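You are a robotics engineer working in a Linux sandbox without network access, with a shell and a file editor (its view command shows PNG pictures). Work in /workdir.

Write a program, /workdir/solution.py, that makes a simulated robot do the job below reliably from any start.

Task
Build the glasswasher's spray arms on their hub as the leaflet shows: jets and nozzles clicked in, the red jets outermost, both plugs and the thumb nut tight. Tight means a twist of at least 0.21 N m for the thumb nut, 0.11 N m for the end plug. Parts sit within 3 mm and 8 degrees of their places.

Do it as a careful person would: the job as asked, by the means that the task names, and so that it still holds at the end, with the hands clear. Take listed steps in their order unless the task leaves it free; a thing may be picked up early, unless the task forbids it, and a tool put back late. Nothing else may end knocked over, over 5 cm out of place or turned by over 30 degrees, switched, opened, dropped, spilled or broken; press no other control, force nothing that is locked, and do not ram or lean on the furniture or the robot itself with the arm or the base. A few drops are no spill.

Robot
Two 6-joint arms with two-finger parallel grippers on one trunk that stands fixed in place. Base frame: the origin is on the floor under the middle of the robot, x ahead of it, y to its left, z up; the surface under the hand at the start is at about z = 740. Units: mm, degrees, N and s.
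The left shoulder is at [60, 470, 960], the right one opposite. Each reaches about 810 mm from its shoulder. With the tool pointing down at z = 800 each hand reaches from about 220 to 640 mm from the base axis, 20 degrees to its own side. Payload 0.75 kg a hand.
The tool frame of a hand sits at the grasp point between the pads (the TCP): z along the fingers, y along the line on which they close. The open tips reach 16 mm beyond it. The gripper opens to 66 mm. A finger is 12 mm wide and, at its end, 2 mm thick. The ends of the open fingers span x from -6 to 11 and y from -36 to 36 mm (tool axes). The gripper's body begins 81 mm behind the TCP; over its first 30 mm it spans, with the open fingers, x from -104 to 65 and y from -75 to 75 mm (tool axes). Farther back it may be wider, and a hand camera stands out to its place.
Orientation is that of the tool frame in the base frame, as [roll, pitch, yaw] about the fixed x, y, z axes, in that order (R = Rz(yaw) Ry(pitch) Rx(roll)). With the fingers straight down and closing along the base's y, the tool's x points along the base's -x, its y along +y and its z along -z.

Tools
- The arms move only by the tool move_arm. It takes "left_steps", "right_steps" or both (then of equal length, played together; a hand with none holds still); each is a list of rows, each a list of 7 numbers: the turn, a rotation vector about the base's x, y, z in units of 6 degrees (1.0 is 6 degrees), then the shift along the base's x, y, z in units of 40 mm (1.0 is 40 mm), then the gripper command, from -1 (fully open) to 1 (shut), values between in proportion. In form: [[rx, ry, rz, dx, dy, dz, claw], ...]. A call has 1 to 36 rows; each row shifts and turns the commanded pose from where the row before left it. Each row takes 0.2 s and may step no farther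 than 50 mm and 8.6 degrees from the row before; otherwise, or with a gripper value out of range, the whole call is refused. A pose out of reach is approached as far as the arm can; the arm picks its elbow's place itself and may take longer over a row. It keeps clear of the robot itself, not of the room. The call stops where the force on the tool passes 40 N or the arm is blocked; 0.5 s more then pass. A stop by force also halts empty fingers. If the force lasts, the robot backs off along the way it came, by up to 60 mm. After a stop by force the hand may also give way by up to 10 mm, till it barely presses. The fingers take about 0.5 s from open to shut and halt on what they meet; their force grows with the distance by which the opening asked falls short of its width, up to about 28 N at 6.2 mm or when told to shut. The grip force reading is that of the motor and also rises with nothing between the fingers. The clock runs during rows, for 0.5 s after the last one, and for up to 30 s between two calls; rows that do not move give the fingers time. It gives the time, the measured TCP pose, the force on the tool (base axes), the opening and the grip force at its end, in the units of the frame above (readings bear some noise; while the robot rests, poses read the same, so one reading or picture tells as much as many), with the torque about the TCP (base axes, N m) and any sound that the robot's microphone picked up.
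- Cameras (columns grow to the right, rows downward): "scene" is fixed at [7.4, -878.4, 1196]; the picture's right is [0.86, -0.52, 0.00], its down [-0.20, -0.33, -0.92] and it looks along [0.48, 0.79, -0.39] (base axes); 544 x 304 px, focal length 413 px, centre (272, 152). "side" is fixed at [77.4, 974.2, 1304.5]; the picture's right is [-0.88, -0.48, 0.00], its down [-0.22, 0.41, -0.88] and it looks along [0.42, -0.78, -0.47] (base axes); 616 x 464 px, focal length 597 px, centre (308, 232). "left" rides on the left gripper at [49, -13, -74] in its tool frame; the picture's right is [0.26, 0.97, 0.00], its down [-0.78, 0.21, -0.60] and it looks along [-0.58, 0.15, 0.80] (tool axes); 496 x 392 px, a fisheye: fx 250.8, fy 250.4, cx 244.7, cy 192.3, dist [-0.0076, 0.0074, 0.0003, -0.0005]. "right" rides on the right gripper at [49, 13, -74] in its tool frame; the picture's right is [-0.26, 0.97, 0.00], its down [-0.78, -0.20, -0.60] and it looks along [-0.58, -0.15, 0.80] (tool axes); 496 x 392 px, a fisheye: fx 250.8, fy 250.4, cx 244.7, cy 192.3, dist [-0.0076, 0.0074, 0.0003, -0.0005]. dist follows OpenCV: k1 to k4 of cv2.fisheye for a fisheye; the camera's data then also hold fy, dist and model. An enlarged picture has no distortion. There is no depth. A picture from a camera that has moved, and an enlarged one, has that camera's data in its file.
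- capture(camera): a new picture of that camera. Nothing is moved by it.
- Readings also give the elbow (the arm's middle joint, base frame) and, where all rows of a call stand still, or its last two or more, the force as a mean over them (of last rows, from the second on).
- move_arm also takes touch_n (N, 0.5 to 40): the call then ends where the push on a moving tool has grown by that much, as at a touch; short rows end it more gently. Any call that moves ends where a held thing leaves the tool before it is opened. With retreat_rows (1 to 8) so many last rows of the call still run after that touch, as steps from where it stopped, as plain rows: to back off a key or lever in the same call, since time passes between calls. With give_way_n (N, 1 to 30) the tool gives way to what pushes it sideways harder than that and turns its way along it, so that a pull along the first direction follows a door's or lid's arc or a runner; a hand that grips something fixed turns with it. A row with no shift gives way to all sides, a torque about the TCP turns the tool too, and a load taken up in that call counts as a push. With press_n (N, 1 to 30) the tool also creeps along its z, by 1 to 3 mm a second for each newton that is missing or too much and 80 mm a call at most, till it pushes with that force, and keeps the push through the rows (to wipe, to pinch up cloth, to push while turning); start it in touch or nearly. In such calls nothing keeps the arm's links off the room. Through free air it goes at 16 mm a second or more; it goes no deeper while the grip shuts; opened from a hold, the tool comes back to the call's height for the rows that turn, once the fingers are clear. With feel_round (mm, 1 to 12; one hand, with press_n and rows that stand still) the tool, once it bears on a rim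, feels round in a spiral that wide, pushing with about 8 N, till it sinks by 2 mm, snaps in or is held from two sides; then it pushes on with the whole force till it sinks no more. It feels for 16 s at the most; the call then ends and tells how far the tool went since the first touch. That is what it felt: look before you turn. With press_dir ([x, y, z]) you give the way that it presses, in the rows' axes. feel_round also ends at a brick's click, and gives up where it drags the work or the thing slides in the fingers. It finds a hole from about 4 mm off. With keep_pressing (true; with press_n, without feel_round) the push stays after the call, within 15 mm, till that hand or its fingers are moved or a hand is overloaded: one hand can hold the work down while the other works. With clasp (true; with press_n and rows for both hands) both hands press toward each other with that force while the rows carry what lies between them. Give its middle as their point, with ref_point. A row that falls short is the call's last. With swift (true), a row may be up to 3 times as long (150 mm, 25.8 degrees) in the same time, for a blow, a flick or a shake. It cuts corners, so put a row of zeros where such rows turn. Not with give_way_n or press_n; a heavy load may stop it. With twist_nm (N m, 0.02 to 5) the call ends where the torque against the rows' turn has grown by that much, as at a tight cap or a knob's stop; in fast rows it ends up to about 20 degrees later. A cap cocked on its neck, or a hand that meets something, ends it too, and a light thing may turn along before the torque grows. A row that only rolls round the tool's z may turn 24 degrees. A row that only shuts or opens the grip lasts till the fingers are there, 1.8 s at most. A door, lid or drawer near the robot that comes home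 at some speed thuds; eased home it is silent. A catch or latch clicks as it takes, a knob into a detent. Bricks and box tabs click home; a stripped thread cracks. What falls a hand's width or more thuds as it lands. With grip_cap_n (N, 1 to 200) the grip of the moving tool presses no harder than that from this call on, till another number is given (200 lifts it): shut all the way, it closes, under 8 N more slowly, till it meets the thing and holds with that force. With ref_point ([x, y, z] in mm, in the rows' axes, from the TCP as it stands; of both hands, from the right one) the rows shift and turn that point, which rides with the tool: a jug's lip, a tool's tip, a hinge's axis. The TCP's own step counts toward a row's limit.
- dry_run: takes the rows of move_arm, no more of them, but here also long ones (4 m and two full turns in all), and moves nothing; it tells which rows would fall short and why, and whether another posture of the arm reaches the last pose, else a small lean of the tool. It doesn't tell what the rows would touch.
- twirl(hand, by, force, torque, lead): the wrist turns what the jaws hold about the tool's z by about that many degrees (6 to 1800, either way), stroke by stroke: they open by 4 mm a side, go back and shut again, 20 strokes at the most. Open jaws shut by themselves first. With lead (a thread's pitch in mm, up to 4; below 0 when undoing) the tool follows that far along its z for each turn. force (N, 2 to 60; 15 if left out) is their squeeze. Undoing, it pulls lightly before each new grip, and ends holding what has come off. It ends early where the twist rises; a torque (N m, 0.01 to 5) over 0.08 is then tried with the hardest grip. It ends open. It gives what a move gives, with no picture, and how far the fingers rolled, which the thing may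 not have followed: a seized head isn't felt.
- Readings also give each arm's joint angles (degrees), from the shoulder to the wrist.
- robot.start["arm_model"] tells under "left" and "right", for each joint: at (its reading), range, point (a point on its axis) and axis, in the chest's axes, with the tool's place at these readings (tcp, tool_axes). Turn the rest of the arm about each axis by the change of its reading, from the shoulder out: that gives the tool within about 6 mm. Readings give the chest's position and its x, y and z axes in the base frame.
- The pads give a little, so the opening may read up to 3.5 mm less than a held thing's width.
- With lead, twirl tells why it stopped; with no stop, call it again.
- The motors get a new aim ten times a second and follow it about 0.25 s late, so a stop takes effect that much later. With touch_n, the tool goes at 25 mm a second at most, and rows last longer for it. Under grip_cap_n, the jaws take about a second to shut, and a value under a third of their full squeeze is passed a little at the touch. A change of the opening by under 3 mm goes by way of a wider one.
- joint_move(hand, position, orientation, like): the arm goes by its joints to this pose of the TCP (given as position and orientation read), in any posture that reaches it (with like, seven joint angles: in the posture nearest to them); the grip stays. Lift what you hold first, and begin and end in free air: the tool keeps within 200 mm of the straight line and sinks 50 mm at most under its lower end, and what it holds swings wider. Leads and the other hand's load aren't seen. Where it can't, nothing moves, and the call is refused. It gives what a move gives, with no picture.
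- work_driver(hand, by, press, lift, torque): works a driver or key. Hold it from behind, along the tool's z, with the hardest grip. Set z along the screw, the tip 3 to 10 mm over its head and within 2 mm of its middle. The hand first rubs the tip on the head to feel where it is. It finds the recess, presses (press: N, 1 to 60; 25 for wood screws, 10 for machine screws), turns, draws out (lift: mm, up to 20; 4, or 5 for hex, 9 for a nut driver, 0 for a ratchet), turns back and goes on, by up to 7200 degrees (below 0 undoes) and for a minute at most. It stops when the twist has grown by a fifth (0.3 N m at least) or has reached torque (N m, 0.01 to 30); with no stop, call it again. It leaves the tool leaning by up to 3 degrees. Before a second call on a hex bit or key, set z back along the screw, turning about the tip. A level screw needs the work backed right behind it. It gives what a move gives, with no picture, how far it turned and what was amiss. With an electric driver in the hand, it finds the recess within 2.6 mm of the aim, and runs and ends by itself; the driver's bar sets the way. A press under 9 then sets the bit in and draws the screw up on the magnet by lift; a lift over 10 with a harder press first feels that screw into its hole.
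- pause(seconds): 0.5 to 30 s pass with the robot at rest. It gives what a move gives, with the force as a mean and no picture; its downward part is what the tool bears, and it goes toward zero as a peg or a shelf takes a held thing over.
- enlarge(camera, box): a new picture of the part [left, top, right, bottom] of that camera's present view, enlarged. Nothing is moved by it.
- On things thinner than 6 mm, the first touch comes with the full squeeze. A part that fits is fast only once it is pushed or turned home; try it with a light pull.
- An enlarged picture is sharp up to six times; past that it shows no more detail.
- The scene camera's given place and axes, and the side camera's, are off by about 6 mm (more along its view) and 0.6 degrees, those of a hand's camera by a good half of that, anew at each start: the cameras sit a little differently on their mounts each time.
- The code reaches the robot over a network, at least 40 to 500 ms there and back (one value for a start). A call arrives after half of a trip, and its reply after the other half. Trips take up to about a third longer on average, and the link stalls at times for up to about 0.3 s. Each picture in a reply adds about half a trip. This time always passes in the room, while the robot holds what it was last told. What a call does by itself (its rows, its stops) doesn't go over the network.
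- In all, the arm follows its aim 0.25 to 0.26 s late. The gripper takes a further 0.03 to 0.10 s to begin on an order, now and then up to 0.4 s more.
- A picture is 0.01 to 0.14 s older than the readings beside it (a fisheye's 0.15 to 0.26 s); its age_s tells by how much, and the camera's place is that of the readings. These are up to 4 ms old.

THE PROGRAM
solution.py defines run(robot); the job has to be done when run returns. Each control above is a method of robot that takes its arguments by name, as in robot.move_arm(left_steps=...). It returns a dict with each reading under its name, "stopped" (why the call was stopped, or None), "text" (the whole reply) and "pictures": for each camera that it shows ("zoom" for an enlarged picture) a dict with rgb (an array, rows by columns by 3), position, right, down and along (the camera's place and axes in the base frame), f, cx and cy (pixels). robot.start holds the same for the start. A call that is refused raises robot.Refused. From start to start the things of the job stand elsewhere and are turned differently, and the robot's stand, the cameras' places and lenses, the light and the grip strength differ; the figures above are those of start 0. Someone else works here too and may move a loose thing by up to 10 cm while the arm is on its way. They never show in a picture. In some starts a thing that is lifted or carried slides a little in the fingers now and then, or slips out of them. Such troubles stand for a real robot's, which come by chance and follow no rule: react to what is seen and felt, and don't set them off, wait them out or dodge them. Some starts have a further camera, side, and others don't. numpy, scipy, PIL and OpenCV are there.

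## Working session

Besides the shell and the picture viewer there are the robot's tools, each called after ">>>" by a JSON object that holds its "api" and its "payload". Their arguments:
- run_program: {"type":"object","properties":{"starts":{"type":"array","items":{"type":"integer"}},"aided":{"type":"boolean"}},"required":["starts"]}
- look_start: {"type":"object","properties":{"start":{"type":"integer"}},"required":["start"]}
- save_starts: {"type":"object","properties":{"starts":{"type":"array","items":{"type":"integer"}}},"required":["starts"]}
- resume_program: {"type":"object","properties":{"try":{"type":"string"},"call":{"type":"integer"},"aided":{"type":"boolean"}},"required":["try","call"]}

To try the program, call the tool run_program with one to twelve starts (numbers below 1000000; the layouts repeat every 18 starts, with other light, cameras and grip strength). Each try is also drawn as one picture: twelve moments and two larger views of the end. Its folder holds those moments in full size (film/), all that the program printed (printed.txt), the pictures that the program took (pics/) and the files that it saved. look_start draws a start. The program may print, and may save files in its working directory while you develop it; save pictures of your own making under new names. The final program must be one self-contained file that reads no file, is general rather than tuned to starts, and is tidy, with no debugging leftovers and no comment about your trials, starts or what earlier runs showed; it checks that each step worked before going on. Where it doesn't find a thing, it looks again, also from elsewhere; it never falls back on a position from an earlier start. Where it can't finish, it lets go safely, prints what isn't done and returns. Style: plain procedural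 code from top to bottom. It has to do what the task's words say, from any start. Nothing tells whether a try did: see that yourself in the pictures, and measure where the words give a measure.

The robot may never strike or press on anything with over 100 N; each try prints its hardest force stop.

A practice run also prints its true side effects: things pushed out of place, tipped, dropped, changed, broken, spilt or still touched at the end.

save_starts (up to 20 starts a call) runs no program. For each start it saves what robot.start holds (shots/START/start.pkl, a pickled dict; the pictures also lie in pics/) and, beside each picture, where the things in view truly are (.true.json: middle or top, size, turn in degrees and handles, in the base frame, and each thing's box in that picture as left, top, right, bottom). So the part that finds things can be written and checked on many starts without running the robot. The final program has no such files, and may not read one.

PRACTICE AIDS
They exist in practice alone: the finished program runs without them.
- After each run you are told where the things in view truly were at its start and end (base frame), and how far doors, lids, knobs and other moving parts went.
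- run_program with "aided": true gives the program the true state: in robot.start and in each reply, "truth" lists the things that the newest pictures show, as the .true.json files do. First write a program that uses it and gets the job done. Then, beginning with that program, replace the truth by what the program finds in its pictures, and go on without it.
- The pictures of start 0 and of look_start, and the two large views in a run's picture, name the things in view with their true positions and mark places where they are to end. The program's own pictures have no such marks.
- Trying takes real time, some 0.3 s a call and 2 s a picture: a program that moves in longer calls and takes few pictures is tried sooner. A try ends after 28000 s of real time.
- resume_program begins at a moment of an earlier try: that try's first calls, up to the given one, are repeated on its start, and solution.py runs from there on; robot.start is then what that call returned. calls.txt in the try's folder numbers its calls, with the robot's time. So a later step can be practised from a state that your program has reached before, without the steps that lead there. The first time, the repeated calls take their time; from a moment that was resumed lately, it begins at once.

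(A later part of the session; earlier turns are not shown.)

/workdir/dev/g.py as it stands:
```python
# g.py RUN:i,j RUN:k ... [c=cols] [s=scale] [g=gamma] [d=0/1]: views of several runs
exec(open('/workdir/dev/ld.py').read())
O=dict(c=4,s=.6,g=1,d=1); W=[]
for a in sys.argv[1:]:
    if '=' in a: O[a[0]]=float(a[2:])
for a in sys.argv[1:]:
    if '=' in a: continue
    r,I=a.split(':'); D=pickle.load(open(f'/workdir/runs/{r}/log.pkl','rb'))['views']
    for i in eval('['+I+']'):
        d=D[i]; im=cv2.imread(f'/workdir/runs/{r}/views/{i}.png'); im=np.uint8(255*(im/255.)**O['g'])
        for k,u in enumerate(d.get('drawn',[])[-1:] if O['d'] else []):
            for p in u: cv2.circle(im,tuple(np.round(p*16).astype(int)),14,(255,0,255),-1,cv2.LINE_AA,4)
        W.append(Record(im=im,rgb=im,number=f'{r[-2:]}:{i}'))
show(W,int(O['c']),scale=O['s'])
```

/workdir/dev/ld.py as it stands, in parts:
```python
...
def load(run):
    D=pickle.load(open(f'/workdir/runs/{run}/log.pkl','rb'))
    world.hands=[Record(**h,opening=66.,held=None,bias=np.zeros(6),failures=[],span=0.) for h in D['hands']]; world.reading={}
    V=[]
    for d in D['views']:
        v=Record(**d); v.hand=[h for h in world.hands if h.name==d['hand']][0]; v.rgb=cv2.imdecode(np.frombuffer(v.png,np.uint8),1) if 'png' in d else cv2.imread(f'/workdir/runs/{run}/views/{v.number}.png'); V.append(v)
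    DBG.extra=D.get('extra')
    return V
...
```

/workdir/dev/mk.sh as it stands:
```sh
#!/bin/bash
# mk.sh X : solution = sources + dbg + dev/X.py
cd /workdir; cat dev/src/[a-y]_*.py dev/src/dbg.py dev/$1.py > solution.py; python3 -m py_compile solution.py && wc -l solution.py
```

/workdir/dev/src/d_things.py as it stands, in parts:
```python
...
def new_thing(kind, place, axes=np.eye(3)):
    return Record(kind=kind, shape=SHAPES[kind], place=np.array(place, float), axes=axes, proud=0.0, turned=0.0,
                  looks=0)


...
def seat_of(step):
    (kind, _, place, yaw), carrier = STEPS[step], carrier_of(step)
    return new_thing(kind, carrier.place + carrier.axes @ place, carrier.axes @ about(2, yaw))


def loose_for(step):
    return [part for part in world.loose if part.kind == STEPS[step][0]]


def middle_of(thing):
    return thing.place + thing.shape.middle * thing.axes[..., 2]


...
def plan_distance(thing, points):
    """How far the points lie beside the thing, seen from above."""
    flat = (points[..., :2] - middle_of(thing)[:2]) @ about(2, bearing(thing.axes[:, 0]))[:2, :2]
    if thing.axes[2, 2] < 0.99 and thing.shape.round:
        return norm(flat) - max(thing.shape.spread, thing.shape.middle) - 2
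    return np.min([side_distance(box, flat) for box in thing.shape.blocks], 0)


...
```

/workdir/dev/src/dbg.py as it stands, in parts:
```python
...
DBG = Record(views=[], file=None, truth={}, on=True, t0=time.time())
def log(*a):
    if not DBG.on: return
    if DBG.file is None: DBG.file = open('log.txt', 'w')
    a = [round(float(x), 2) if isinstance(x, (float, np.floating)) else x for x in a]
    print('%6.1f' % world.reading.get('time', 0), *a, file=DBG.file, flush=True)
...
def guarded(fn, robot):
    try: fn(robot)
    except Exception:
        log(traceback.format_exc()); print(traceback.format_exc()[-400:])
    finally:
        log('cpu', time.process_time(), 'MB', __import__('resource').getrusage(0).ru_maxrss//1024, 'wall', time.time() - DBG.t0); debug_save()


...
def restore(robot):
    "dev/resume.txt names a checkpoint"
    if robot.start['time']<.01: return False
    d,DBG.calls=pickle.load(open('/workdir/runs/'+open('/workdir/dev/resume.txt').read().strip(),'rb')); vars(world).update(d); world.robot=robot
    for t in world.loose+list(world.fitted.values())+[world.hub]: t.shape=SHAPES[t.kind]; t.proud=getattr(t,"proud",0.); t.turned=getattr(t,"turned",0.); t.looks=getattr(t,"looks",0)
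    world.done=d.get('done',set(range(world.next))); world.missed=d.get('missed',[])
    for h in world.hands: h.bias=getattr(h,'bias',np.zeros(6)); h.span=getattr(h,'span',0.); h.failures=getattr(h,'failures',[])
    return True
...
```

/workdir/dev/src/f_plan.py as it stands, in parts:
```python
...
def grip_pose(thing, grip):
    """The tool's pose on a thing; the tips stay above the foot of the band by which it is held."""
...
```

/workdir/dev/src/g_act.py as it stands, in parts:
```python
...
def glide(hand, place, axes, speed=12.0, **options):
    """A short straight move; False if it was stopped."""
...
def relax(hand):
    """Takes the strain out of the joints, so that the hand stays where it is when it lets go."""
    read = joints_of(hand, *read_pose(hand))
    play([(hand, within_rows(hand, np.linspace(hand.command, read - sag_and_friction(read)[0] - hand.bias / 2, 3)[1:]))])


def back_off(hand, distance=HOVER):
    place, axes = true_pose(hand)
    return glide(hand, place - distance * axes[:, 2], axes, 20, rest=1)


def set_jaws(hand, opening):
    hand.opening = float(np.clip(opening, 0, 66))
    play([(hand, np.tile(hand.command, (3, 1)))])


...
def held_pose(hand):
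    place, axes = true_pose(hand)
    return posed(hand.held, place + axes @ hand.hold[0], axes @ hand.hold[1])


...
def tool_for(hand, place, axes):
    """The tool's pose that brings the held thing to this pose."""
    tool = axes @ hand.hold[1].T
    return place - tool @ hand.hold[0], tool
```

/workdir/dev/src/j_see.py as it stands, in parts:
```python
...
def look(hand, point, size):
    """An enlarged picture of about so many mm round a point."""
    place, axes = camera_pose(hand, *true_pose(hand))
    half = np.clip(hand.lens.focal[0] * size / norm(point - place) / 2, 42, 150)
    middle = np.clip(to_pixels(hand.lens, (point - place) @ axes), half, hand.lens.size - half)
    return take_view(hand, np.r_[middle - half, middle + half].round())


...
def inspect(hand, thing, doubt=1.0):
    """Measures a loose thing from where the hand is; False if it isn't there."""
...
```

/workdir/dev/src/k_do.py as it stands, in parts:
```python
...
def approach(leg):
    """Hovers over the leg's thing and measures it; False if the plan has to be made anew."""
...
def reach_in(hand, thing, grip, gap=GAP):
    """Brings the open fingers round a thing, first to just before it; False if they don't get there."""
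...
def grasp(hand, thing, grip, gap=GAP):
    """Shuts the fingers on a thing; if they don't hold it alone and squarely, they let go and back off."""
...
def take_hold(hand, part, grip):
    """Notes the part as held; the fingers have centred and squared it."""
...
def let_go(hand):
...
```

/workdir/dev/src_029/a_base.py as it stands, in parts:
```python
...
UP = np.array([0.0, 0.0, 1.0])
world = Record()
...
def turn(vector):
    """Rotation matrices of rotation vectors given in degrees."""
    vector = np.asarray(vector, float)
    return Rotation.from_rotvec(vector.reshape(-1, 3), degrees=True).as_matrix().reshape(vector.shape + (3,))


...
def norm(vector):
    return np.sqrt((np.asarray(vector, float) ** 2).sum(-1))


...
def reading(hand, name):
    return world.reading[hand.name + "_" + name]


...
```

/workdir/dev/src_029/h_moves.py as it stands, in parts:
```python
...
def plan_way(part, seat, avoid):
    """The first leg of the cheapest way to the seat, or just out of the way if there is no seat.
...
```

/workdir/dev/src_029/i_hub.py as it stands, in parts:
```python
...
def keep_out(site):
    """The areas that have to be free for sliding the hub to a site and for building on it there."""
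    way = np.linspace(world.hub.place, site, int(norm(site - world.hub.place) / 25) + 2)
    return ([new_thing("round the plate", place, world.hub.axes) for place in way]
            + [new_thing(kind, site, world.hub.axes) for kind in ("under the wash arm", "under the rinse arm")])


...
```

```bash
cd /workdir; grep -h "LEG.*screen\|site" runs/029_start28/log.txt runs/028_start24/log.txt | cut -c1-200; sed 's/^L=log/L=log; headroom=lambda p:15/' dev/t_plan.py > /tmp/t_plan2.py; python3 /tmp/t_plan2.py 6,10
```

```text
  63.1 site (np.float64(8.665366918689594), array([410., 250., 741.])) [1.5]
 211.1 site (np.float64(3.9062825815560736), array([415.2, 254. , 741.2])) [0.]
 211.1 CHECKPOINT site call 111
 292.1 LEG None scrap screen [ 550.7 -224.7  743.9] right [15.  0. 24.  0.]  to [420.  10. 740.] cost 5.49
 317.0 LEG 0 scrap screen [420.7   8.  738.3] left [ 30.   0. 252.   0.]  to [415.2 254.  753.2] cost 1.36
  53.3 site (np.float64(12.003907690850209), array([430. , 190. , 740.1])) [7.1]
  95.4 site (np.float64(9.346659111909368), array([430. , 190. , 740.7])) [5.]
  95.4 CHECKPOINT site call 53
 247.0 LEG None scrap screen [ 601.9 -269.9  743.3] right [15.  0. 24.  0.]  to [390. -40. 740.] cost 5.5
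 266.8 LEG 0 scrap screen [389.2 -41.1 739.2] left [ 30.   0. 300.   0.]  to [429.8 189.4 751.7] cost 1.2
6 [560. 150.] 157 -> [430. 190.] c7.0 | lS45:2 
     [0]r8:1>r15:1>r8:1>r15:5>l30:1 [3]r8:4>l15:0 [4]r45:8>l8:0 [6]r0:4>l15+:1 [8]r8:4>l15+:0 [9]r15:4>l15+:0 [10]r8:4>l15+:1 [15]r15:5>l15+:1 [18]r45+:8>l15:1 t19
10 [572. 139.] 130 -> [410. 250.] c1.5 nozz/l8:0 thru/l8:0 spac/l0:1 bear/l15+:1 | lS45:3 
     [0]l8:1>r8:1>r15:1>r15:6>l30:1 [4]r15:4>l8:0 [5]r0:4>l15+:0 [6]r0:4>l8+:1 [8]r15:4>l15+:1 [9]r15:4>l15+:0 [10]r45:7>l15+:1 [14]r0:4>l15+:0 [15]r8:4>l15+:0 [17]r8:4>l8:1 t33
```

```bash
cd /workdir; grep -n "CHECKP\|LEG\|inspect\|grip\|LOST\|held" runs/029_start27/log.txt | sed -n '/CHECKPOINT 0/,$p' | head -24 | cut -c1-200; ls runs | tail -30 | tr '\n' ' '; python3 - <<'EOF'
import json,glob
for f in glob.glob('/workdir/shots/9/pics/*true.json')+glob.glob('/workdir/shots/9/*true.json'):
    T=json.load(open(f)); T=T if isinstance(T,list) else T.get('things',T)
    for t in T:
        if 'ring' in t['name'] or 'tray' in t['name'] or 'mat' in t['name']: print(f[-25:],t)
EOF
```

```text
166: 348.5 CHECKPOINT 0 call 174
167: 348.5 LEG 1 bearing ring [641.1 515.2 746.8] left [22.5  3.5  0.   0. ]  to [392.9 153.1 793.3] cost 0.87
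168: 358.9   inspect bearing ring v 68 [642.  516.3 745. ] d [ 0.8  1.2 -1.8] tilt 0.7 sup 0.71 0.8
173: 365.1   grip 38.9 24.3
176: 368.3        move_arm stopped in row 6 (left hand): the held thing left the tool; the commanded pose is now the measured one {'stopped in row 6 (left hand)': 'the held thing left the tool; the co
177: 369.2 LOST bearing ring [616.2 468.7 832.6]
217: 432.7 LEG 1 bearing ring [622.8 490.8 746.9] left [15.   3.5  0.   0. ]  to [393.  152.2 792. ] cost 0.9
218: 453.7   inspect bearing ring v 91 [623.7 492.2 745.2] d [ 0.9  1.3 -1.8] tilt 0.65 sup 0.74 0.8
221: 458.1   grip 38.6 24.0
224: 461.3        move_arm stopped in row 5 (left hand): the held thing left the tool; the commanded pose is now the measured one {'stopped in row 5 (left hand)': 'the held thing left the tool; the co
225: 462.2 LOST bearing ring [604.8 465.  833.1]
265: 525.5 LEG 1 bearing ring [612.1 484.2 747. ] left [15.   3.5  0.   0. ]  to [393.  152.2 792.3] cost 0.89
266: 543.7   inspect bearing ring v 114 [612.9 485.8 744.9] d [ 0.9  1.6 -2.1] tilt 0.62 sup 0.73 0.8
269: 547.8   grip 38.6 23.7
272: 551.0        move_arm stopped in row 6 (left hand): the held thing left the tool; the commanded pose is now the measured one {'stopped in row 6 (left hand)': 'the held thing left the tool; the co
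273: 551.9 LOST bearing ring [593.1 454.4 834. ]
313: 615.5 LEG 1 bearing ring [601.1 471.8 746.9] left [15.   3.5  0.   0. ]  to [393.  152.2 792.2] cost 0.88
314: 635.1   inspect bearing ring v 137 [602.  473.  745.2] d [ 0.9  1.2 -1.8] tilt 0.75 sup 0.74 0.8
317: 639.4   grip 38.6 24.6
320: 643.4        move_arm stopped in row 10 (left hand): the held thing left the tool; the commanded pose is now the measured one {'stopped in row 10 (left hand)': 'the held thing left the tool; the 
321: 644.2 LOST bearing ring [522.  297.1 890.7]
361: 708.2 LEG 1 bearing ring [573.5 360.4 740.6] left [ 15.    3.5 348.    0. ]  to [392.8 152.  792.4] cost 0.84
362: 727.3   inspect bearing ring v 160 [578.  357.3 742.2] d [ 4.5 -3.1  1.6] tilt 3.31 sup 0.0 0.8
364: 730.2   inspect bearing ring v 161 [587.6 364.4 754.3] d [14.1  4.1 13.8] tilt 34.07 sup 0.36 0.8
029_start27 029_start28 029_start29 029_start30 029_start31 029_start32 029_start33 029_start34 029_start35 029_start36 029_start37 029_start40 sv0 sv1 sv10 sv11 sv12 sv13 sv14 sv15 sv16 sv17 sv2 sv3 sv4 sv5 sv6 sv7 sv8 sv9 9/pics/000_side.true.json {'name': 'bearing ring', 'centre': [645.0, 510.0, 755.0], 'size': [40.0, 40.0, 12.0], 'yaw': 25.0, 'tilt': 0, 'foot_top_z': [749.0, 761.0], 'box': [45, 372, 81, 400]}
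/pics/000_scene.true.json {'name': 'bearing ring', 'centre': [645.0, 510.0, 755.0], 'size': [40.0, 40.0, 12.0], 'yaw': 25.0, 'tilt': 0, 'foot_top_z': [749.0, 761.0], 'box': [150, 55, 162, 66]}
/pics/000_right.true.json {'name': 'bearing ring', 'centre': [645.0, 510.0, 755.0], 'size': [40.0, 40.0, 12.0], 'yaw': 25.0, 'tilt': 0, 'foot_top_z': [749.0, 761.0], 'box': [490, 161, 498, 168]}
9/pics/000_left.true.json {'name': 'bearing ring', 'centre': [645.0, 510.0, 755.0], 'size': [40.0, 40.0, 12.0], 'yaw': 25.0, 'tilt': 0, 'foot_top_z': [749.0, 761.0]}
```

```bash
cd /workdir; python3 dev/g.py 029_start27:68,91,114,137 c=2 s=1.2 g=0.6; ls runs/029_start27/film | head -20
```

```text
00_0s.png
01_36s.png
02_120s.png
03_186s.png
04_272s.png
05_381s.png
06_598s.png
07_832s.png
08_1035s.png
09_1227s.png
10_1521s.png
11_1762s.png
```

View /workdir/dev/o.png

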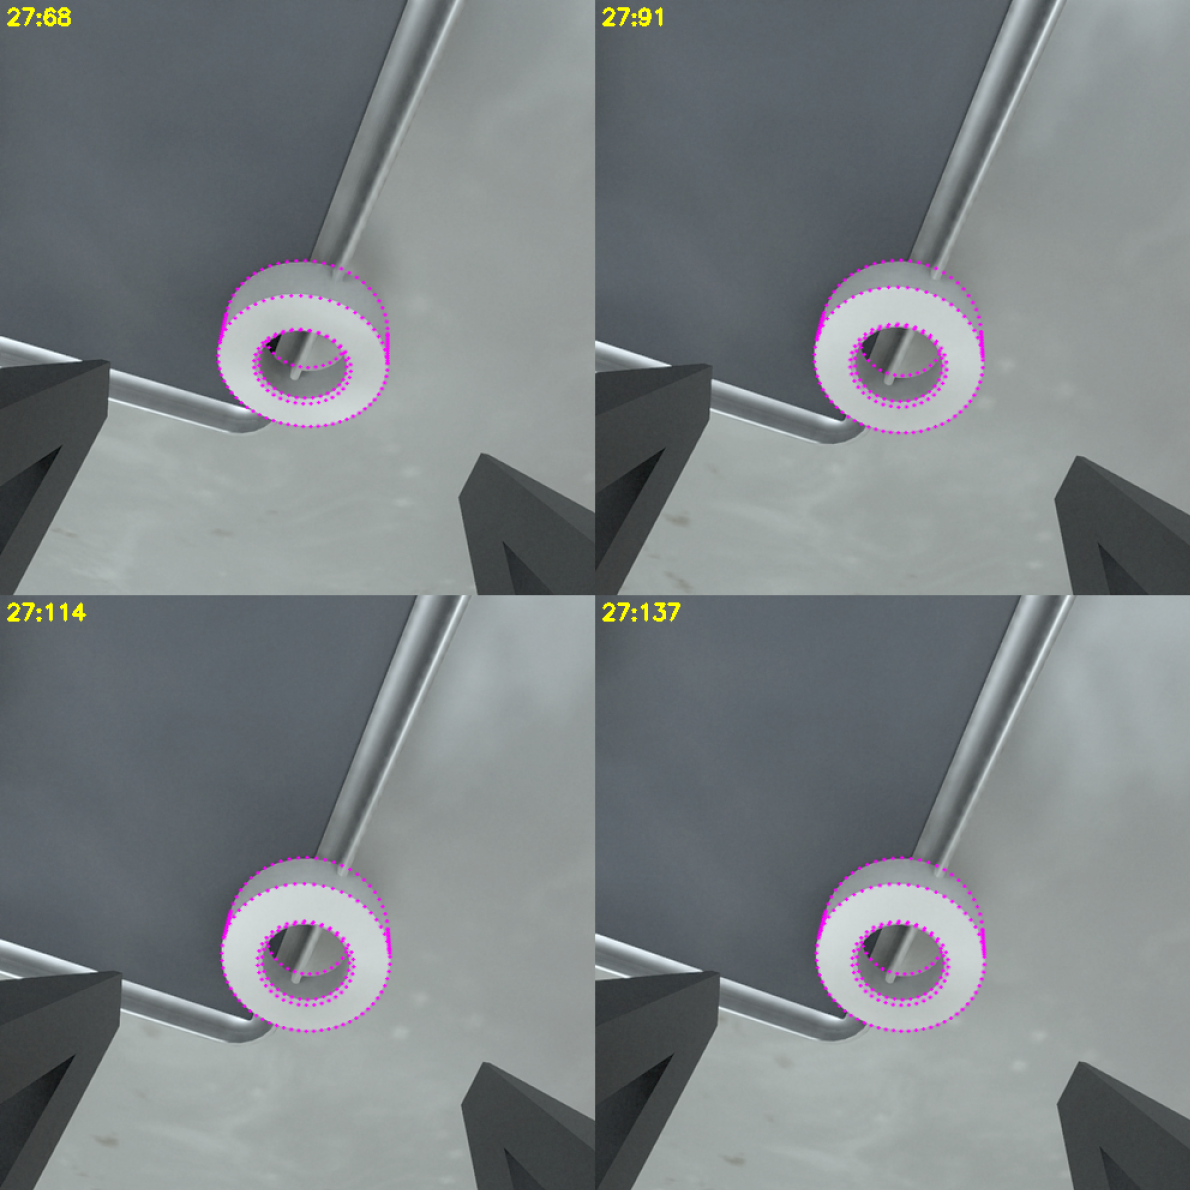

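```bash
cd /workdir; cat > dev/x9.py <<'EOF'

def report(hand, part, tag):
    v=look(hand, middle_of(held_pose(hand)), 120)
    T=[t for t in DBG.truth if 'ring' in t['name']]
    log(tag,'v',v.number,'held',held_pose(hand).place,'F',np.array(reading(hand,'force')),'M',np.array(reading(hand,'moment'))*10,'open',reading(hand,'opening'),[(t['centre'],t['yaw'],t['tilt']) for t in T])
def main(robot):
    restore(robot)
    part=loose_for(1)[0]
    leg=plan_way(part,seat_of(1),keep_out(world.hub.place)); hand=leg.hand
    log(leg.grip); approach(leg)
    grip=leg.grip*[1,0,1,1]
    if not grasp(hand,part,grip): return
    take_hold(hand,part,grip); report(hand,part,'gripped')
    base=held_pose(hand); mid=middle_of(base)
    def go(rot,dz,force,speed=12,rest=0):
        R=turn(np.array(rot,float))
        glide(hand,*tool_for(hand,mid+dz*UP-6*(R@base.axes)[:,2],R@base.axes),speed,force=force*UP,rest=rest)
    for k in range(3):
        go([0,0,0],3,3,rest=20); report(hand,part,'pull')
    for rot in ([0,0,15],[0,0,-15],[0,0,0]):
        go(rot,3,3); report(hand,part,f'twist {rot}')
    for rot in ([12,0,0],[-12,0,0],[0,0,0],[0,12,0],[0,-12,0],[0,0,0]):
        go(rot,3,3); report(hand,part,f'rock {rot}')
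    go([0,0,0],15,0,rest=5); report(hand,part,'lift')
    go([0,0,0],0,0,rest=5); report(hand,part,'down')
    let_go(hand); inspect(hand,part)
def run(robot): guarded(main,robot)
EOF
dev/mk.sh x9; echo 029_start27/cp_0.pkl > dev/resume.txt
```

```text
2406 solution.py
```

>>> {"api": "resume_program", "payload": {"try": "029_start27", "call": 174, "aided": true}}

```text
start 27: the program ran to its end; ended at 417 s after 41 calls; force stops 0; side effects: none; picture: runs/030_start27/film.png
truly, at the start (base frame, mm): spray arm hub middle [579.0, 80.0, 816.0], turned -2.0 degrees; scrap screen middle [554.0, -293.0, 757.0], turned -53.0 degrees; bearing ring middle [645.0, 509.0, 755.0], turned 25.0 degrees; wash arm middle [476.0, 335.0, 759.0], turned -5.0 degrees; spacer sleeve middle [613.0, 224.0, 753.0], turned -47.0 degrees; rinse arm middle [412.0, 208.0, 748.0], turned -82.0 degrees; thrust washer middle [514.0, 482.0, 752.0], turned 123.0 degrees; thumb nut middle [509.0, -101.0, 750.0], turned -180.0 degrees; wash jet middle [318.0, -30.0, 751.0], turned -129.0 degrees; wash jet middle [549.0, -463.0, 751.0], turned -3.0 degrees; wash jet middle [681.0, -245.0, 751.0], turned 69.0 degrees; wash jet middle [486.0, -446.0, 751.0], turned 82.0 degrees; drive jet middle [429.0, -423.0, 751.0], turned 21.0 degrees; drive jet middle [603.0, -95.0, 751.0], turned 30.0 degrees; end plug middle [436.0, 58.0, 756.0], turned 48.0 degrees; end plug middle [329.0, -122.0, 756.0], turned 7.0 degrees
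truly, at the end (base frame, mm): spray arm hub middle [393.0, 148.0, 816.0], turned -5.0 degrees; scrap screen middle [393.0, 148.0, 766.0], turned 32.0 degrees; bearing ring middle [623.0, 521.0, 755.0], turned 28.0 degrees; wash arm middle [463.0, 335.0, 759.0], turned -3.0 degrees; spacer sleeve middle [613.0, 224.0, 753.0], turned -47.0 degrees; rinse arm middle [466.0, 424.0, 756.0], turned -88.0 degrees; thrust washer middle [495.0, 484.0, 752.0], turned 126.0 degrees; thumb nut middle [509.0, -101.0, 750.0], turned -180.0 degrees; wash jet middle [318.0, -30.0, 751.0], turned -129.0 degrees; wash jet middle [549.0, -463.0, 751.0], turned -3.0 degrees; wash jet middle [681.0, -245.0, 751.0], turned 69.0 degrees; wash jet middle [486.0, -446.0, 751.0], turned 82.0 degrees; drive jet middle [429.0, -423.0, 751.0], turned 21.0 degrees; drive jet middle [603.0, -95.0, 751.0], turned 30.0 degrees; end plug middle [367.0, -35.0, 756.0], turned 37.0 degrees; end plug middle [329.0, -122.0, 756.0], turned 7.0 degrees
```

```bash
cd /workdir; cut -c1-220 runs/030_start27/log.txt; python3 dev/g.py 030_start27:1,4,5,6,8,9,11,12,14,15,16 c=4 s=0.6 g=0.6
```

```text
 348.5 [22.5  3.5  0.   0. ]
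 358.9   inspect bearing ring v 0 [641.6 516.7 745.3] d [ 0.5  1.5 -1.5] tilt 0.2 sup 0.71 0.8
 360.7       glide [-0.9 -1.9  0.5] F [-5.8 -1.   1. ] 
 361.6       glide [-0.6 -1.8  0.6] F [-4.5 -0.2  0.8] 
 362.8       glide [-1.2 -0.3 -0. ] F [-5.3 -1.   2.6] 
 364.2   grip 38.9 24.1
 364.2 gripped v 1 held [641.6 516.2 745.3] F [-5.8 -1.   3.1] M [ 0.2 -0.2 -1.4] open 38.9 [([645.0, 510.0, 755.0], 25.0, 0)]
 369.3       glide [-0.5  0.8 -0.8] F [ 1.7  0.1 -7.4] [0. 0. 3.]
 369.3 pull v 2 held [641.  517.1 747.5] F [ 1.7  0.1 -7.4] M [ 0.5 -0.4  0.2] open 38.9 [([644.0, 511.0, 757.0], 25.0, 0)]
 374.4       glide [-1.5  1.4 -0.5] F [ 2.  -0.5 -6.9] [0. 0. 3.]
 374.4 pull v 3 held [639.9 517.6 747.8] F [ 2.  -0.5 -6.9] M [ 0.9 -0.4  0.9] open 38.9 [([644.0, 511.0, 757.0], 25.0, 0)]
 379.5       glide [-1.3  0.9  0.4] F [ 2.9  0.6 -7.1] [0. 0. 3.]
 379.5 pull v 4 held [640.2 517.1 748.7] F [ 2.9  0.6 -7.1] M [0.9 0.7 1.9] open 38.9 [([644.0, 511.0, 758.0], 25.0, 0)]
 382.0       glide [-0.4  1.9  0.9] F [-7.7  0.5 -3.1] [0. 0. 3.]
 382.0 twist [0, 0, 15] v 5 held [641.1 518.3 749.2] F [-7.7  0.5 -3.1] M [-0.6  0.  -5.5] open 38.2 [([644.0, 512.0, 757.0], 25.0, 1)]
 385.9       glide [ 0.4 -0.1  1.8] F [-6.4 -1.5 -2.3] [0. 0. 3.]
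 385.9 twist [0, 0, -15] v 6 held [642.  516.1 750.1] F [-6.4 -1.5 -2.3] M [ 0.4 -0.4  1.3] open 38.4 [([645.0, 510.0, 755.0], 25.0, 0)]
 388.4       glide [1.4 0.  2.5] F [ 7.1  0.4 -5.1] [0. 0. 3.]
 388.4 twist [0, 0, 0] v 7 held [643.1 516.3 750.8] F [ 7.1  0.4 -5.1] M [-0.6  0.6 -2.8] open 38.9 [([645.0, 510.0, 755.0], 25.0, 0)]
 390.6       glide [  5.4 -11.7   8.4] F [ 0.7 -2.   2.3] [0. 0. 3.]
 390.6 rock [12, 0, 0] v 8 held [647.4 505.7 756.8] F [ 0.7 -2.   2.3] M [-1.2  0.2 -0.7] open 0.0 [([644.0, 519.0, 755.0], 26.0, 0)]
 391.7        move_arm stopped in row 1 (left hand): the held thing left the tool; the commanded pose is now the measured one {'stopped in row 1 (left hand)': 'the held thing left the tool; the commanded pose is now the 
 392.5       glide [  5.4 -17.2   8.5] F [ 0.8 -0.3 -0.4] [0. 0. 3.]
 392.5 rock [-12, 0, 0] v 9 held [647.4 505.8 757. ] F [ 0.8 -0.3 -0.4] M [-0.1 -0.7 -0.3] open 0.0 [([644.0, 519.0, 755.0], 26.0, 0)]
 394.8       glide [5.5 2.7 8.8] F [-5.4 -0.2  1.1] [0. 0. 3.]
 394.8 rock [0, 0, 0] v 10 held [647.4 519.1 757.2] F [-5.4 -0.2  1.1] M [ 0.  -0.3  0.6] open 0.0 [([644.0, 519.0, 755.0], 26.0, 0)]
 397.1       glide [4.5 2.5 8.8] F [-7.3  0.8  1.1] [0. 0. 3.]
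 397.1 rock [0, 12, 0] v 11 held [645.2 518.7 757.2] F [-7.3  0.8  1.1] M [-0.5 -0.9 -0.5] open 0.0 [([644.0, 519.0, 755.0], 26.0, 0)]
 400.6       glide [ 6.7  2.1 10.5] F [ 4.7  0.1 -1.8] [0. 0. 3.]
 400.6 rock [0, -12, 0] v 12 held [649.9 518.3 759. ] F [ 4.7  0.1 -1.8] M [ 0.1  0.6 -0.4] open 0.0 [([644.0, 519.0, 755.0], 26.0, 0)]
 402.9       glide [5.9 3.3 9.9] F [-5.4 -0.4  1.1] [0. 0. 3.]
 402.9 rock [0, 0, 0] v 13 held [648.  519.6 758.3] F [-5.4 -0.4  1.1] M [-0.1 -0.7 -0.3] open 0.0 [([644.0, 519.0, 755.0], 26.0, 0)]
 405.2       glide [-0.1  2.3 -0.5] F [ 5.3  1.5 -2.5] [0. 0. 0.]
 405.2 lift v 14 held [641.4 518.6 759.8] F [ 5.3  1.5 -2.5] M [ 0.1 -0.2  0. ] open 0.0 [([644.0, 519.0, 755.0], 26.0, 0)]
 407.6       glide [0.9 3.5 4.7] F [-3.5  0.8  6.4] [0. 0. 0.]
 407.6 down v 15 held [642.6 519.9 750. ] F [-3.5  0.8  6.4] M [ 0.5  1.1 -0.7] open 0.0 [([644.0, 519.0, 755.0], 26.0, 0)]
 416.6       glide [ 0.7  0.2 -0.3] F [ 6.1  1.2 -1.9] 
 416.6   inspect bearing ring v 16 [637.5 514.8 760.7] d [-5.  -5.1 10.6] tilt 48.67 sup 0.4 0.8
 416.6 cpu 3.11 MB 140 wall 579.37
```

View /workdir/dev/o.png

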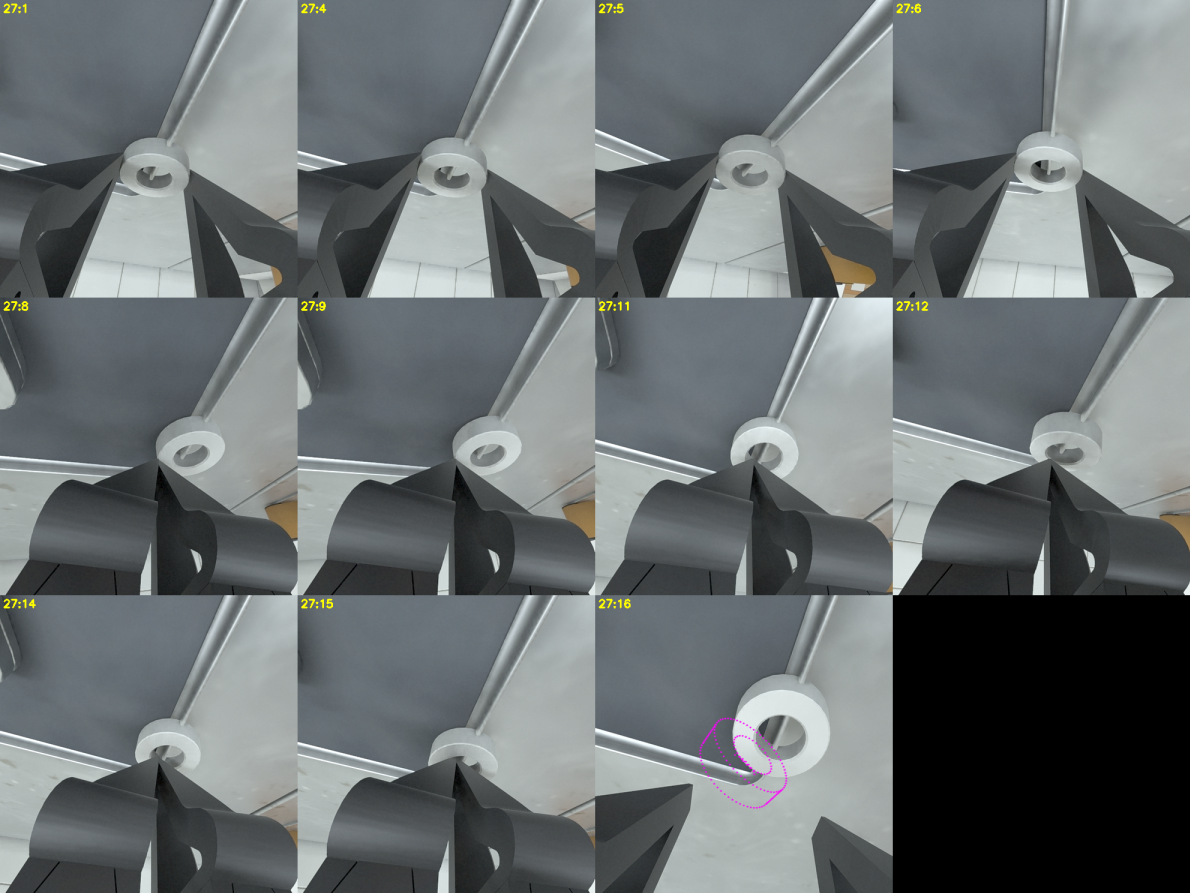

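```bash
cd /workdir; cat > dev/x9.py <<'EOF'

def report(hand, part, tag):
    v=look(hand, middle_of(part), 120)
    T=[t for t in DBG.truth if 'ring' in t['name']]
    log(tag,'v',v.number,'F',np.array(reading(hand,'force')),'M',np.array(reading(hand,'moment'))*10,'open',reading(hand,'opening'),[(t['centre'],t['yaw'],t['tilt']) for t in T])
def main(robot):
    restore(robot)
    part=loose_for(1)[0]
    leg=plan_way(part,seat_of(1),keep_out(world.hub.place)); hand=leg.hand
    log(leg.grip); approach(leg)
    out=world.trays[0].axes[:,1]; log(out, world.trays[0].place, plan_distance(world.trays[0],part.place[None]))
    spot=new_thing('spot',part.place+12*UP+16*out)
    grip=np.array([5.,0,0,0])
    reach_in(hand,spot,grip)
    place,axes=grip_pose(spot,grip); report(hand,part,'over')
    for push in (3,8,14,20,26,30):
        ok=glide(hand,place-5*UP,axes,4,force=-push*UP,rest=8); report(hand,part,f'press {push} {ok}')
        if not ok: break
    relax(hand); back_off(hand); set_jaws(hand,66); inspect(hand,part)
def run(robot): guarded(main,robot)
EOF
dev/mk.sh x9
```

```text
2399 solution.py
```

>>> {"api": "resume_program", "payload": {"try": "029_start27", "call": 174, "aided": true}}

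```text
start 27: the program ran to its end; ended at 382 s after 22 calls; force stops 1, the hardest at 40 N; side effects: none; picture: runs/031_start27/film.png
truly, at the start (base frame, mm): spray arm hub middle [579.0, 80.0, 816.0], turned -2.0 degrees; scrap screen middle [554.0, -293.0, 757.0], turned -53.0 degrees; bearing ring middle [645.0, 509.0, 755.0], turned 25.0 degrees; wash arm middle [476.0, 335.0, 759.0], turned -5.0 degrees; spacer sleeve middle [613.0, 224.0, 753.0], turned -47.0 degrees; rinse arm middle [412.0, 208.0, 748.0], turned -82.0 degrees; thrust washer middle [514.0, 482.0, 752.0], turned 123.0 degrees; thumb nut middle [509.0, -101.0, 750.0], turned -180.0 degrees; wash jet middle [318.0, -30.0, 751.0], turned -129.0 degrees; wash jet middle [549.0, -463.0, 751.0], turned -3.0 degrees; wash jet middle [681.0, -245.0, 751.0], turned 69.0 degrees; wash jet middle [486.0, -446.0, 751.0], turned 82.0 degrees; drive jet middle [429.0, -423.0, 751.0], turned 21.0 degrees; drive jet middle [603.0, -95.0, 751.0], turned 30.0 degrees; end plug middle [436.0, 58.0, 756.0], turned 48.0 degrees; end plug middle [329.0, -122.0, 756.0], turned 7.0 degrees
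truly, at the end (base frame, mm): spray arm hub middle [393.0, 148.0, 816.0], turned -5.0 degrees; scrap screen middle [393.0, 148.0, 766.0], turned 32.0 degrees; bearing ring middle [645.0, 509.0, 754.0], turned 25.0 degrees; wash arm middle [476.0, 335.0, 759.0], turned -5.0 degrees; spacer sleeve middle [613.0, 224.0, 753.0], turned -47.0 degrees; rinse arm middle [482.0, 423.0, 756.0], turned -90.0 degrees; thrust washer middle [514.0, 482.0, 752.0], turned 123.0 degrees; thumb nut middle [509.0, -101.0, 750.0], turned -180.0 degrees; wash jet middle [318.0, -30.0, 751.0], turned -129.0 degrees; wash jet middle [549.0, -463.0, 751.0], turned -3.0 degrees; wash jet middle [681.0, -245.0, 751.0], turned 69.0 degrees; wash jet middle [486.0, -446.0, 751.0], turned 82.0 degrees; drive jet middle [429.0, -423.0, 751.0], turned 21.0 degrees; drive jet middle [603.0, -95.0, 751.0], turned 30.0 degrees; end plug middle [367.0, -35.0, 756.0], turned 37.0 degrees; end plug middle [329.0, -122.0, 756.0], turned 7.0 degrees
```

```bash
cd /workdir; cut -c1-220 runs/031_start27/log.txt; python3 dev/g.py 031_start27:1,3,5,6,7,8 c=3 s=0.7 g=0.6
```

```text
 348.5 [22.5  3.5  0.   0. ]
 358.9   inspect bearing ring v 0 [641.7 516.5 744.6] d [ 0.6  1.3 -2.1] tilt 0.16 sup 0.71 0.8
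 358.9 [ 0.1  1.  -0. ] [479.  409.7 739.6] [-0.4]
 361.8       glide [-1.5 -0.7  0.5] F [-7.3 -0.7  0.7] 
 363.1       glide [ 1.2 -1.   2.1] F [-4.4 -0.7  0.7] 
 363.9       glide [0.8 0.4 1.6] F [-2.7  0.1  0.9] 
 363.9 over v 1 F [-2.7  0.1  0.9] M [-0.1  0.3  0.1] open 0.0 [([645.0, 509.0, 755.0], 25.0, 0)]
 366.8       glide [0.6 0.9 3.6] F [ 0.2  0.2 11.1] [-0. -0. -3.]
 366.8 press 3 True v 2 F [ 0.2  0.2 11.1] M [-0.4  1.5 -0.3] open 0.0 [([645.0, 509.0, 755.0], 25.0, 1)]
 369.4       glide [0.7 0.9 2.8] F [-6.4  1.  19.3] [-0. -0. -8.]
 369.4 press 8 True v 3 F [-6.4  1.  19.3] M [-0.4  1.3 -0.3] open 0.0 [([645.0, 509.0, 755.0], 25.0, 2)]
 372.1       glide [0.5 0.9 2.7] F [ 6.   1.5 21. ] [ -0.  -0. -14.]
 372.1 press 14 True v 4 F [ 6.   1.5 21. ] M [ 1.3  0.9 -0.3] open 0.0 [([645.0, 509.0, 754.0], 25.0, 2)]
 374.7       glide [0.6 1.1 1.6] F [ 0.   2.2 34.6] [ -0.  -0. -20.]
 374.7 press 20 True v 5 F [ 0.   2.2 34.6] M [ 0.7  2.  -0.5] open 0.0 [([645.0, 509.0, 754.0], 25.0, 2)]
 376.2        move_arm stopped in row 4 (left hand): the force on the tool passed its limit at 40 N (the readings are from after the stop); the commanded pose is now the measured one {'stopped in row 4 (left hand)': 'the
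 377.3       glide [-0.   2.2  3.3] F [-2.5 -0.3  0.7] [ -0.  -0. -26.]
 377.3 press 26 False v 6 F [-2.5 -0.3  0.7] M [0.1 0.  0.2] open 0.0 [([645.0, 509.0, 754.0], 25.0, 1)]
 380.2       glide [-2.7 -1.  -4.8] F [ 7.1  0.4 -1.7] 
 381.9   inspect bearing ring v 7 [642.1 515.8 743.8] d [ 0.3 -0.7 -0.9] tilt 1.45 sup 0.78 0.8
 381.9 cpu 1.25 MB 141 wall 68.6Traceback (most recent call last):
  File "/workdir/dev/g.py", line 10, in <module>
    d=D[i]; im=cv2.imread(f'/workdir/runs/{r}/views/{i}.png'); im=np.uint8(255*(im/255.)**O['g'])
      ~^^^
IndexError: list index out of range
```

View /workdir/dev/o.png

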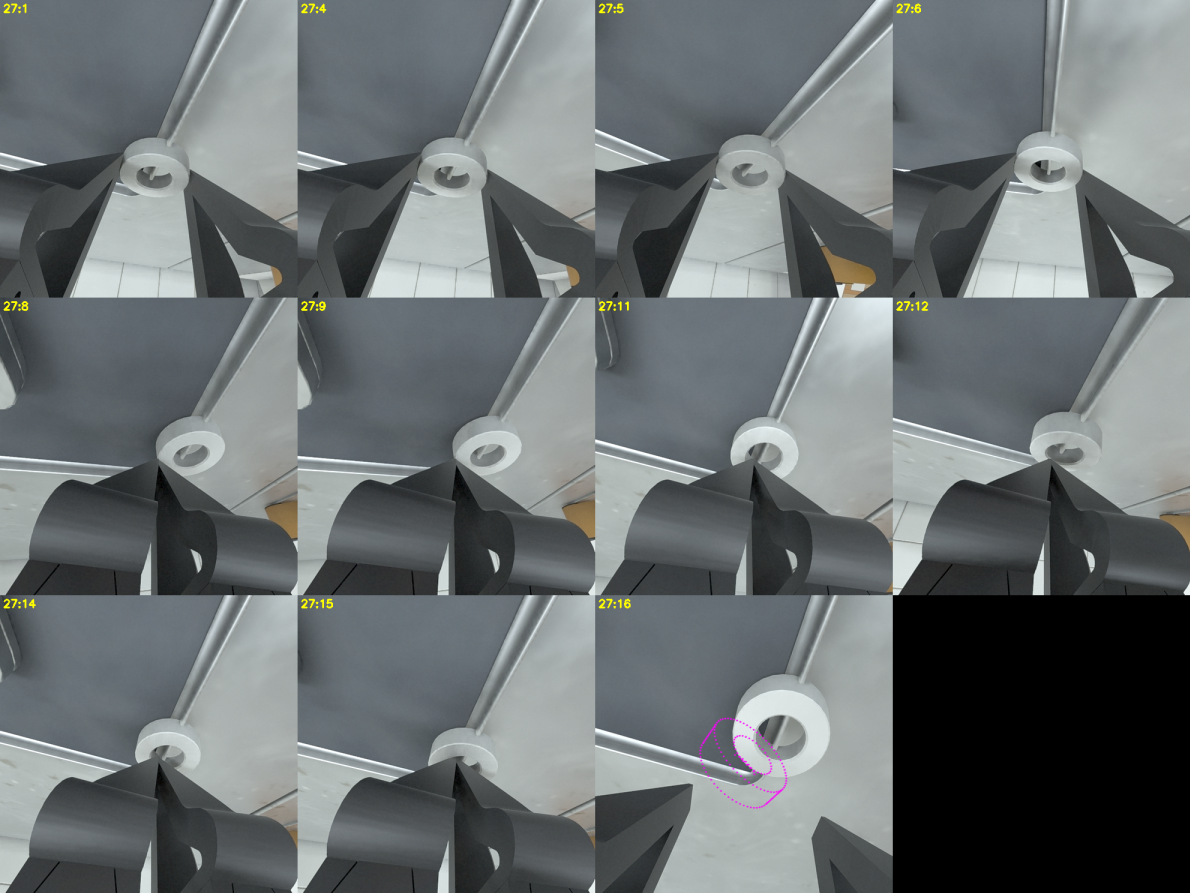

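```bash
cd /workdir; python3 - <<'EOF'
import glob,re,collections,numpy as np
S=collections.defaultdict(list)
for f in sorted(glob.glob('runs/02[89]_start*/log.txt')):
    L=open(f).read().split('\n'); kind=None
    for i,l in enumerate(L):
        m=re.search(r'LEG \S+ (.*?) \[',l)
        if m: kind=m.group(1)
        if '  grip ' in l and 'glide' in L[i+1] and kind!='hub':
            a=re.findall(r'\[(.*?)\]',L[i+1]); d=np.array(a[0].split(),float); F=np.array(a[1].split(),float)
            S[kind].append((d[2],F[2],np.linalg.norm(d),f[5:16],l[:6]))
for k,v in S.items():
    v.sort(); print(k,len(v),'median',np.median([x[0] for x in v]),np.median([x[1] for x in v]),[(float(x[0]),float(x[1]),x[3][-2:],x[4]) for x in v[:7]])
EOF
```

```text
thrust washer 28 median -0.55 -2.3 [(-3.2, -2.0, '31', '1451.1'), (-2.8, -2.4, '34', '1462.7'), (-2.3, -2.5, '40', ' 161.0'), (-1.7, -2.4, '28', '1674.7'), (-1.5, -2.1, '28', ' 254.8'), (-1.4, -2.6, '40', '1461.6'), (-1.4, -2.1, '20', '2906.4')]
blue jet 111 median -0.8 -2.4 [(-4.3, -1.5, '32', '1384.5'), (-4.1, -2.6, '32', '1313.4'), (-3.7, -2.6, '26', ' 973.8'), (-3.5, -2.7, '31', '1032.5'), (-3.4, -2.3, '31', '1091.2'), (-3.1, -2.0, '32', ' 279.4'), (-3.0, -2.6, '20', '1289.8')]
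scrap screen 43 median -3.0 -3.6 [(-5.2, -3.7, '24', ' 280.9'), (-5.1, -3.2, '28', ' 303.0'), (-4.9, -3.8, '20', ' 401.3'), (-4.6, -2.9, '31', ' 311.9'), (-4.5, -3.4, '20', ' 535.8'), (-4.4, -3.7, '23', ' 166.1'), (-4.1, -3.4, '28', ' 334.5')]
bearing ring 27 median -1.6 -2.9 [(-12.9, -10.0, '27', ' 365.1'), (-10.5, -8.3, '27', ' 547.8'), (-10.5, -7.4, '27', ' 458.1'), (-9.9, -8.7, '27', ' 639.4'), (-5.2, -2.4, '30', ' 444.3'), (-3.0, -2.4, '29', ' 238.2'), (-3.0, -2.2, '20', ' 567.2')]
wash arm 26 median -6.35 -5.85 [(-12.3, -6.4, '35', ' 313.7'), (-11.3, -5.6, '32', ' 538.5'), (-11.2, -6.1, '40', ' 368.5'), (-10.7, -5.4, '20', ' 668.3'), (-10.3, -6.5, '22', ' 407.5'), (-10.0, -5.0, '23', ' 399.7'), (-9.4, -6.1, '20', ' 639.6')]
end plug 60 median -1.0 -2.45 [(-7.2, -8.7, '23', ' 868.5'), (-6.6, -10.1, '18', ' 325.5'), (-5.3, -2.5, '21', ' 528.0'), (-5.0, -1.9, '31', ' 752.0'), (-4.3, -2.5, '29', ' 493.1'), (-4.3, -1.9, '19', ' 496.6'), (-3.6, -2.9, '24', ' 629.6')]
red jet 58 median -0.35 -2.2 [(-5.4, -2.7, '30', '1022.5'), (-4.6, -2.7, '29', ' 709.1'), (-4.0, -2.6, '40', ' 206.8'), (-3.6, -0.6, '32', '1258.0'), (-3.3, -2.4, '23', '1058.0'), (-3.2, -2.3, '26', ' 882.6'), (-3.0, -3.3, '37', ' 819.2')]
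spacer sleeve 26 median -0.05 -2.1 [(-2.7, -1.7, '30', '1235.6'), (-2.6, -2.8, '32', '1809.6'), (-2.5, -2.6, '37', ' 134.3'), (-2.1, -2.4, '20', '1329.4'), (-2.0, -1.8, '35', ' 939.5'), (-1.4, -2.8, '37', '1442.4'), (-1.3, -2.1, '21', ' 931.3')]
nozzle 99 median -0.3 -2.4 [(-4.7, -3.1, '20', '1616.1'), (-3.9, -2.1, '28', '1534.4'), (-3.6, -1.9, '31', '1196.4'), (-3.5, -2.2, '21', '1006.5'), (-3.3, -2.2, '31', '1419.3'), (-3.1, -2.8, '23', '1619.2'), (-3.0, -1.9, '31', ' 264.2')]
rinse arm 21 median -2.5 -3.9 [(-7.5, -4.0, '34', '1281.5'), (-4.7, -4.1, '32', '1866.0'), (-4.5, -4.1, '20', '1401.1'), (-4.1, -4.3, '35', '1010.4'), (-4.1, -3.8, '31', '1168.6'), (-4.0, -5.3, '35', ' 976.9'), (-4.0, -3.5, '37', '1473.8')]
thumb nut 20 median -2.45 -3.75 [(-7.9, -3.0, '33', '1227.8'), (-7.2, -5.3, '21', '1231.5'), (-6.3, -3.9, '30', '1951.6'), (-6.2, -5.0, '31', '1484.0'), (-5.6, -3.3, '29', '1175.5'), (-5.3, -4.1, '23', ' 347.2'), (-3.8, -3.5, '22', ' 245.7')]
```

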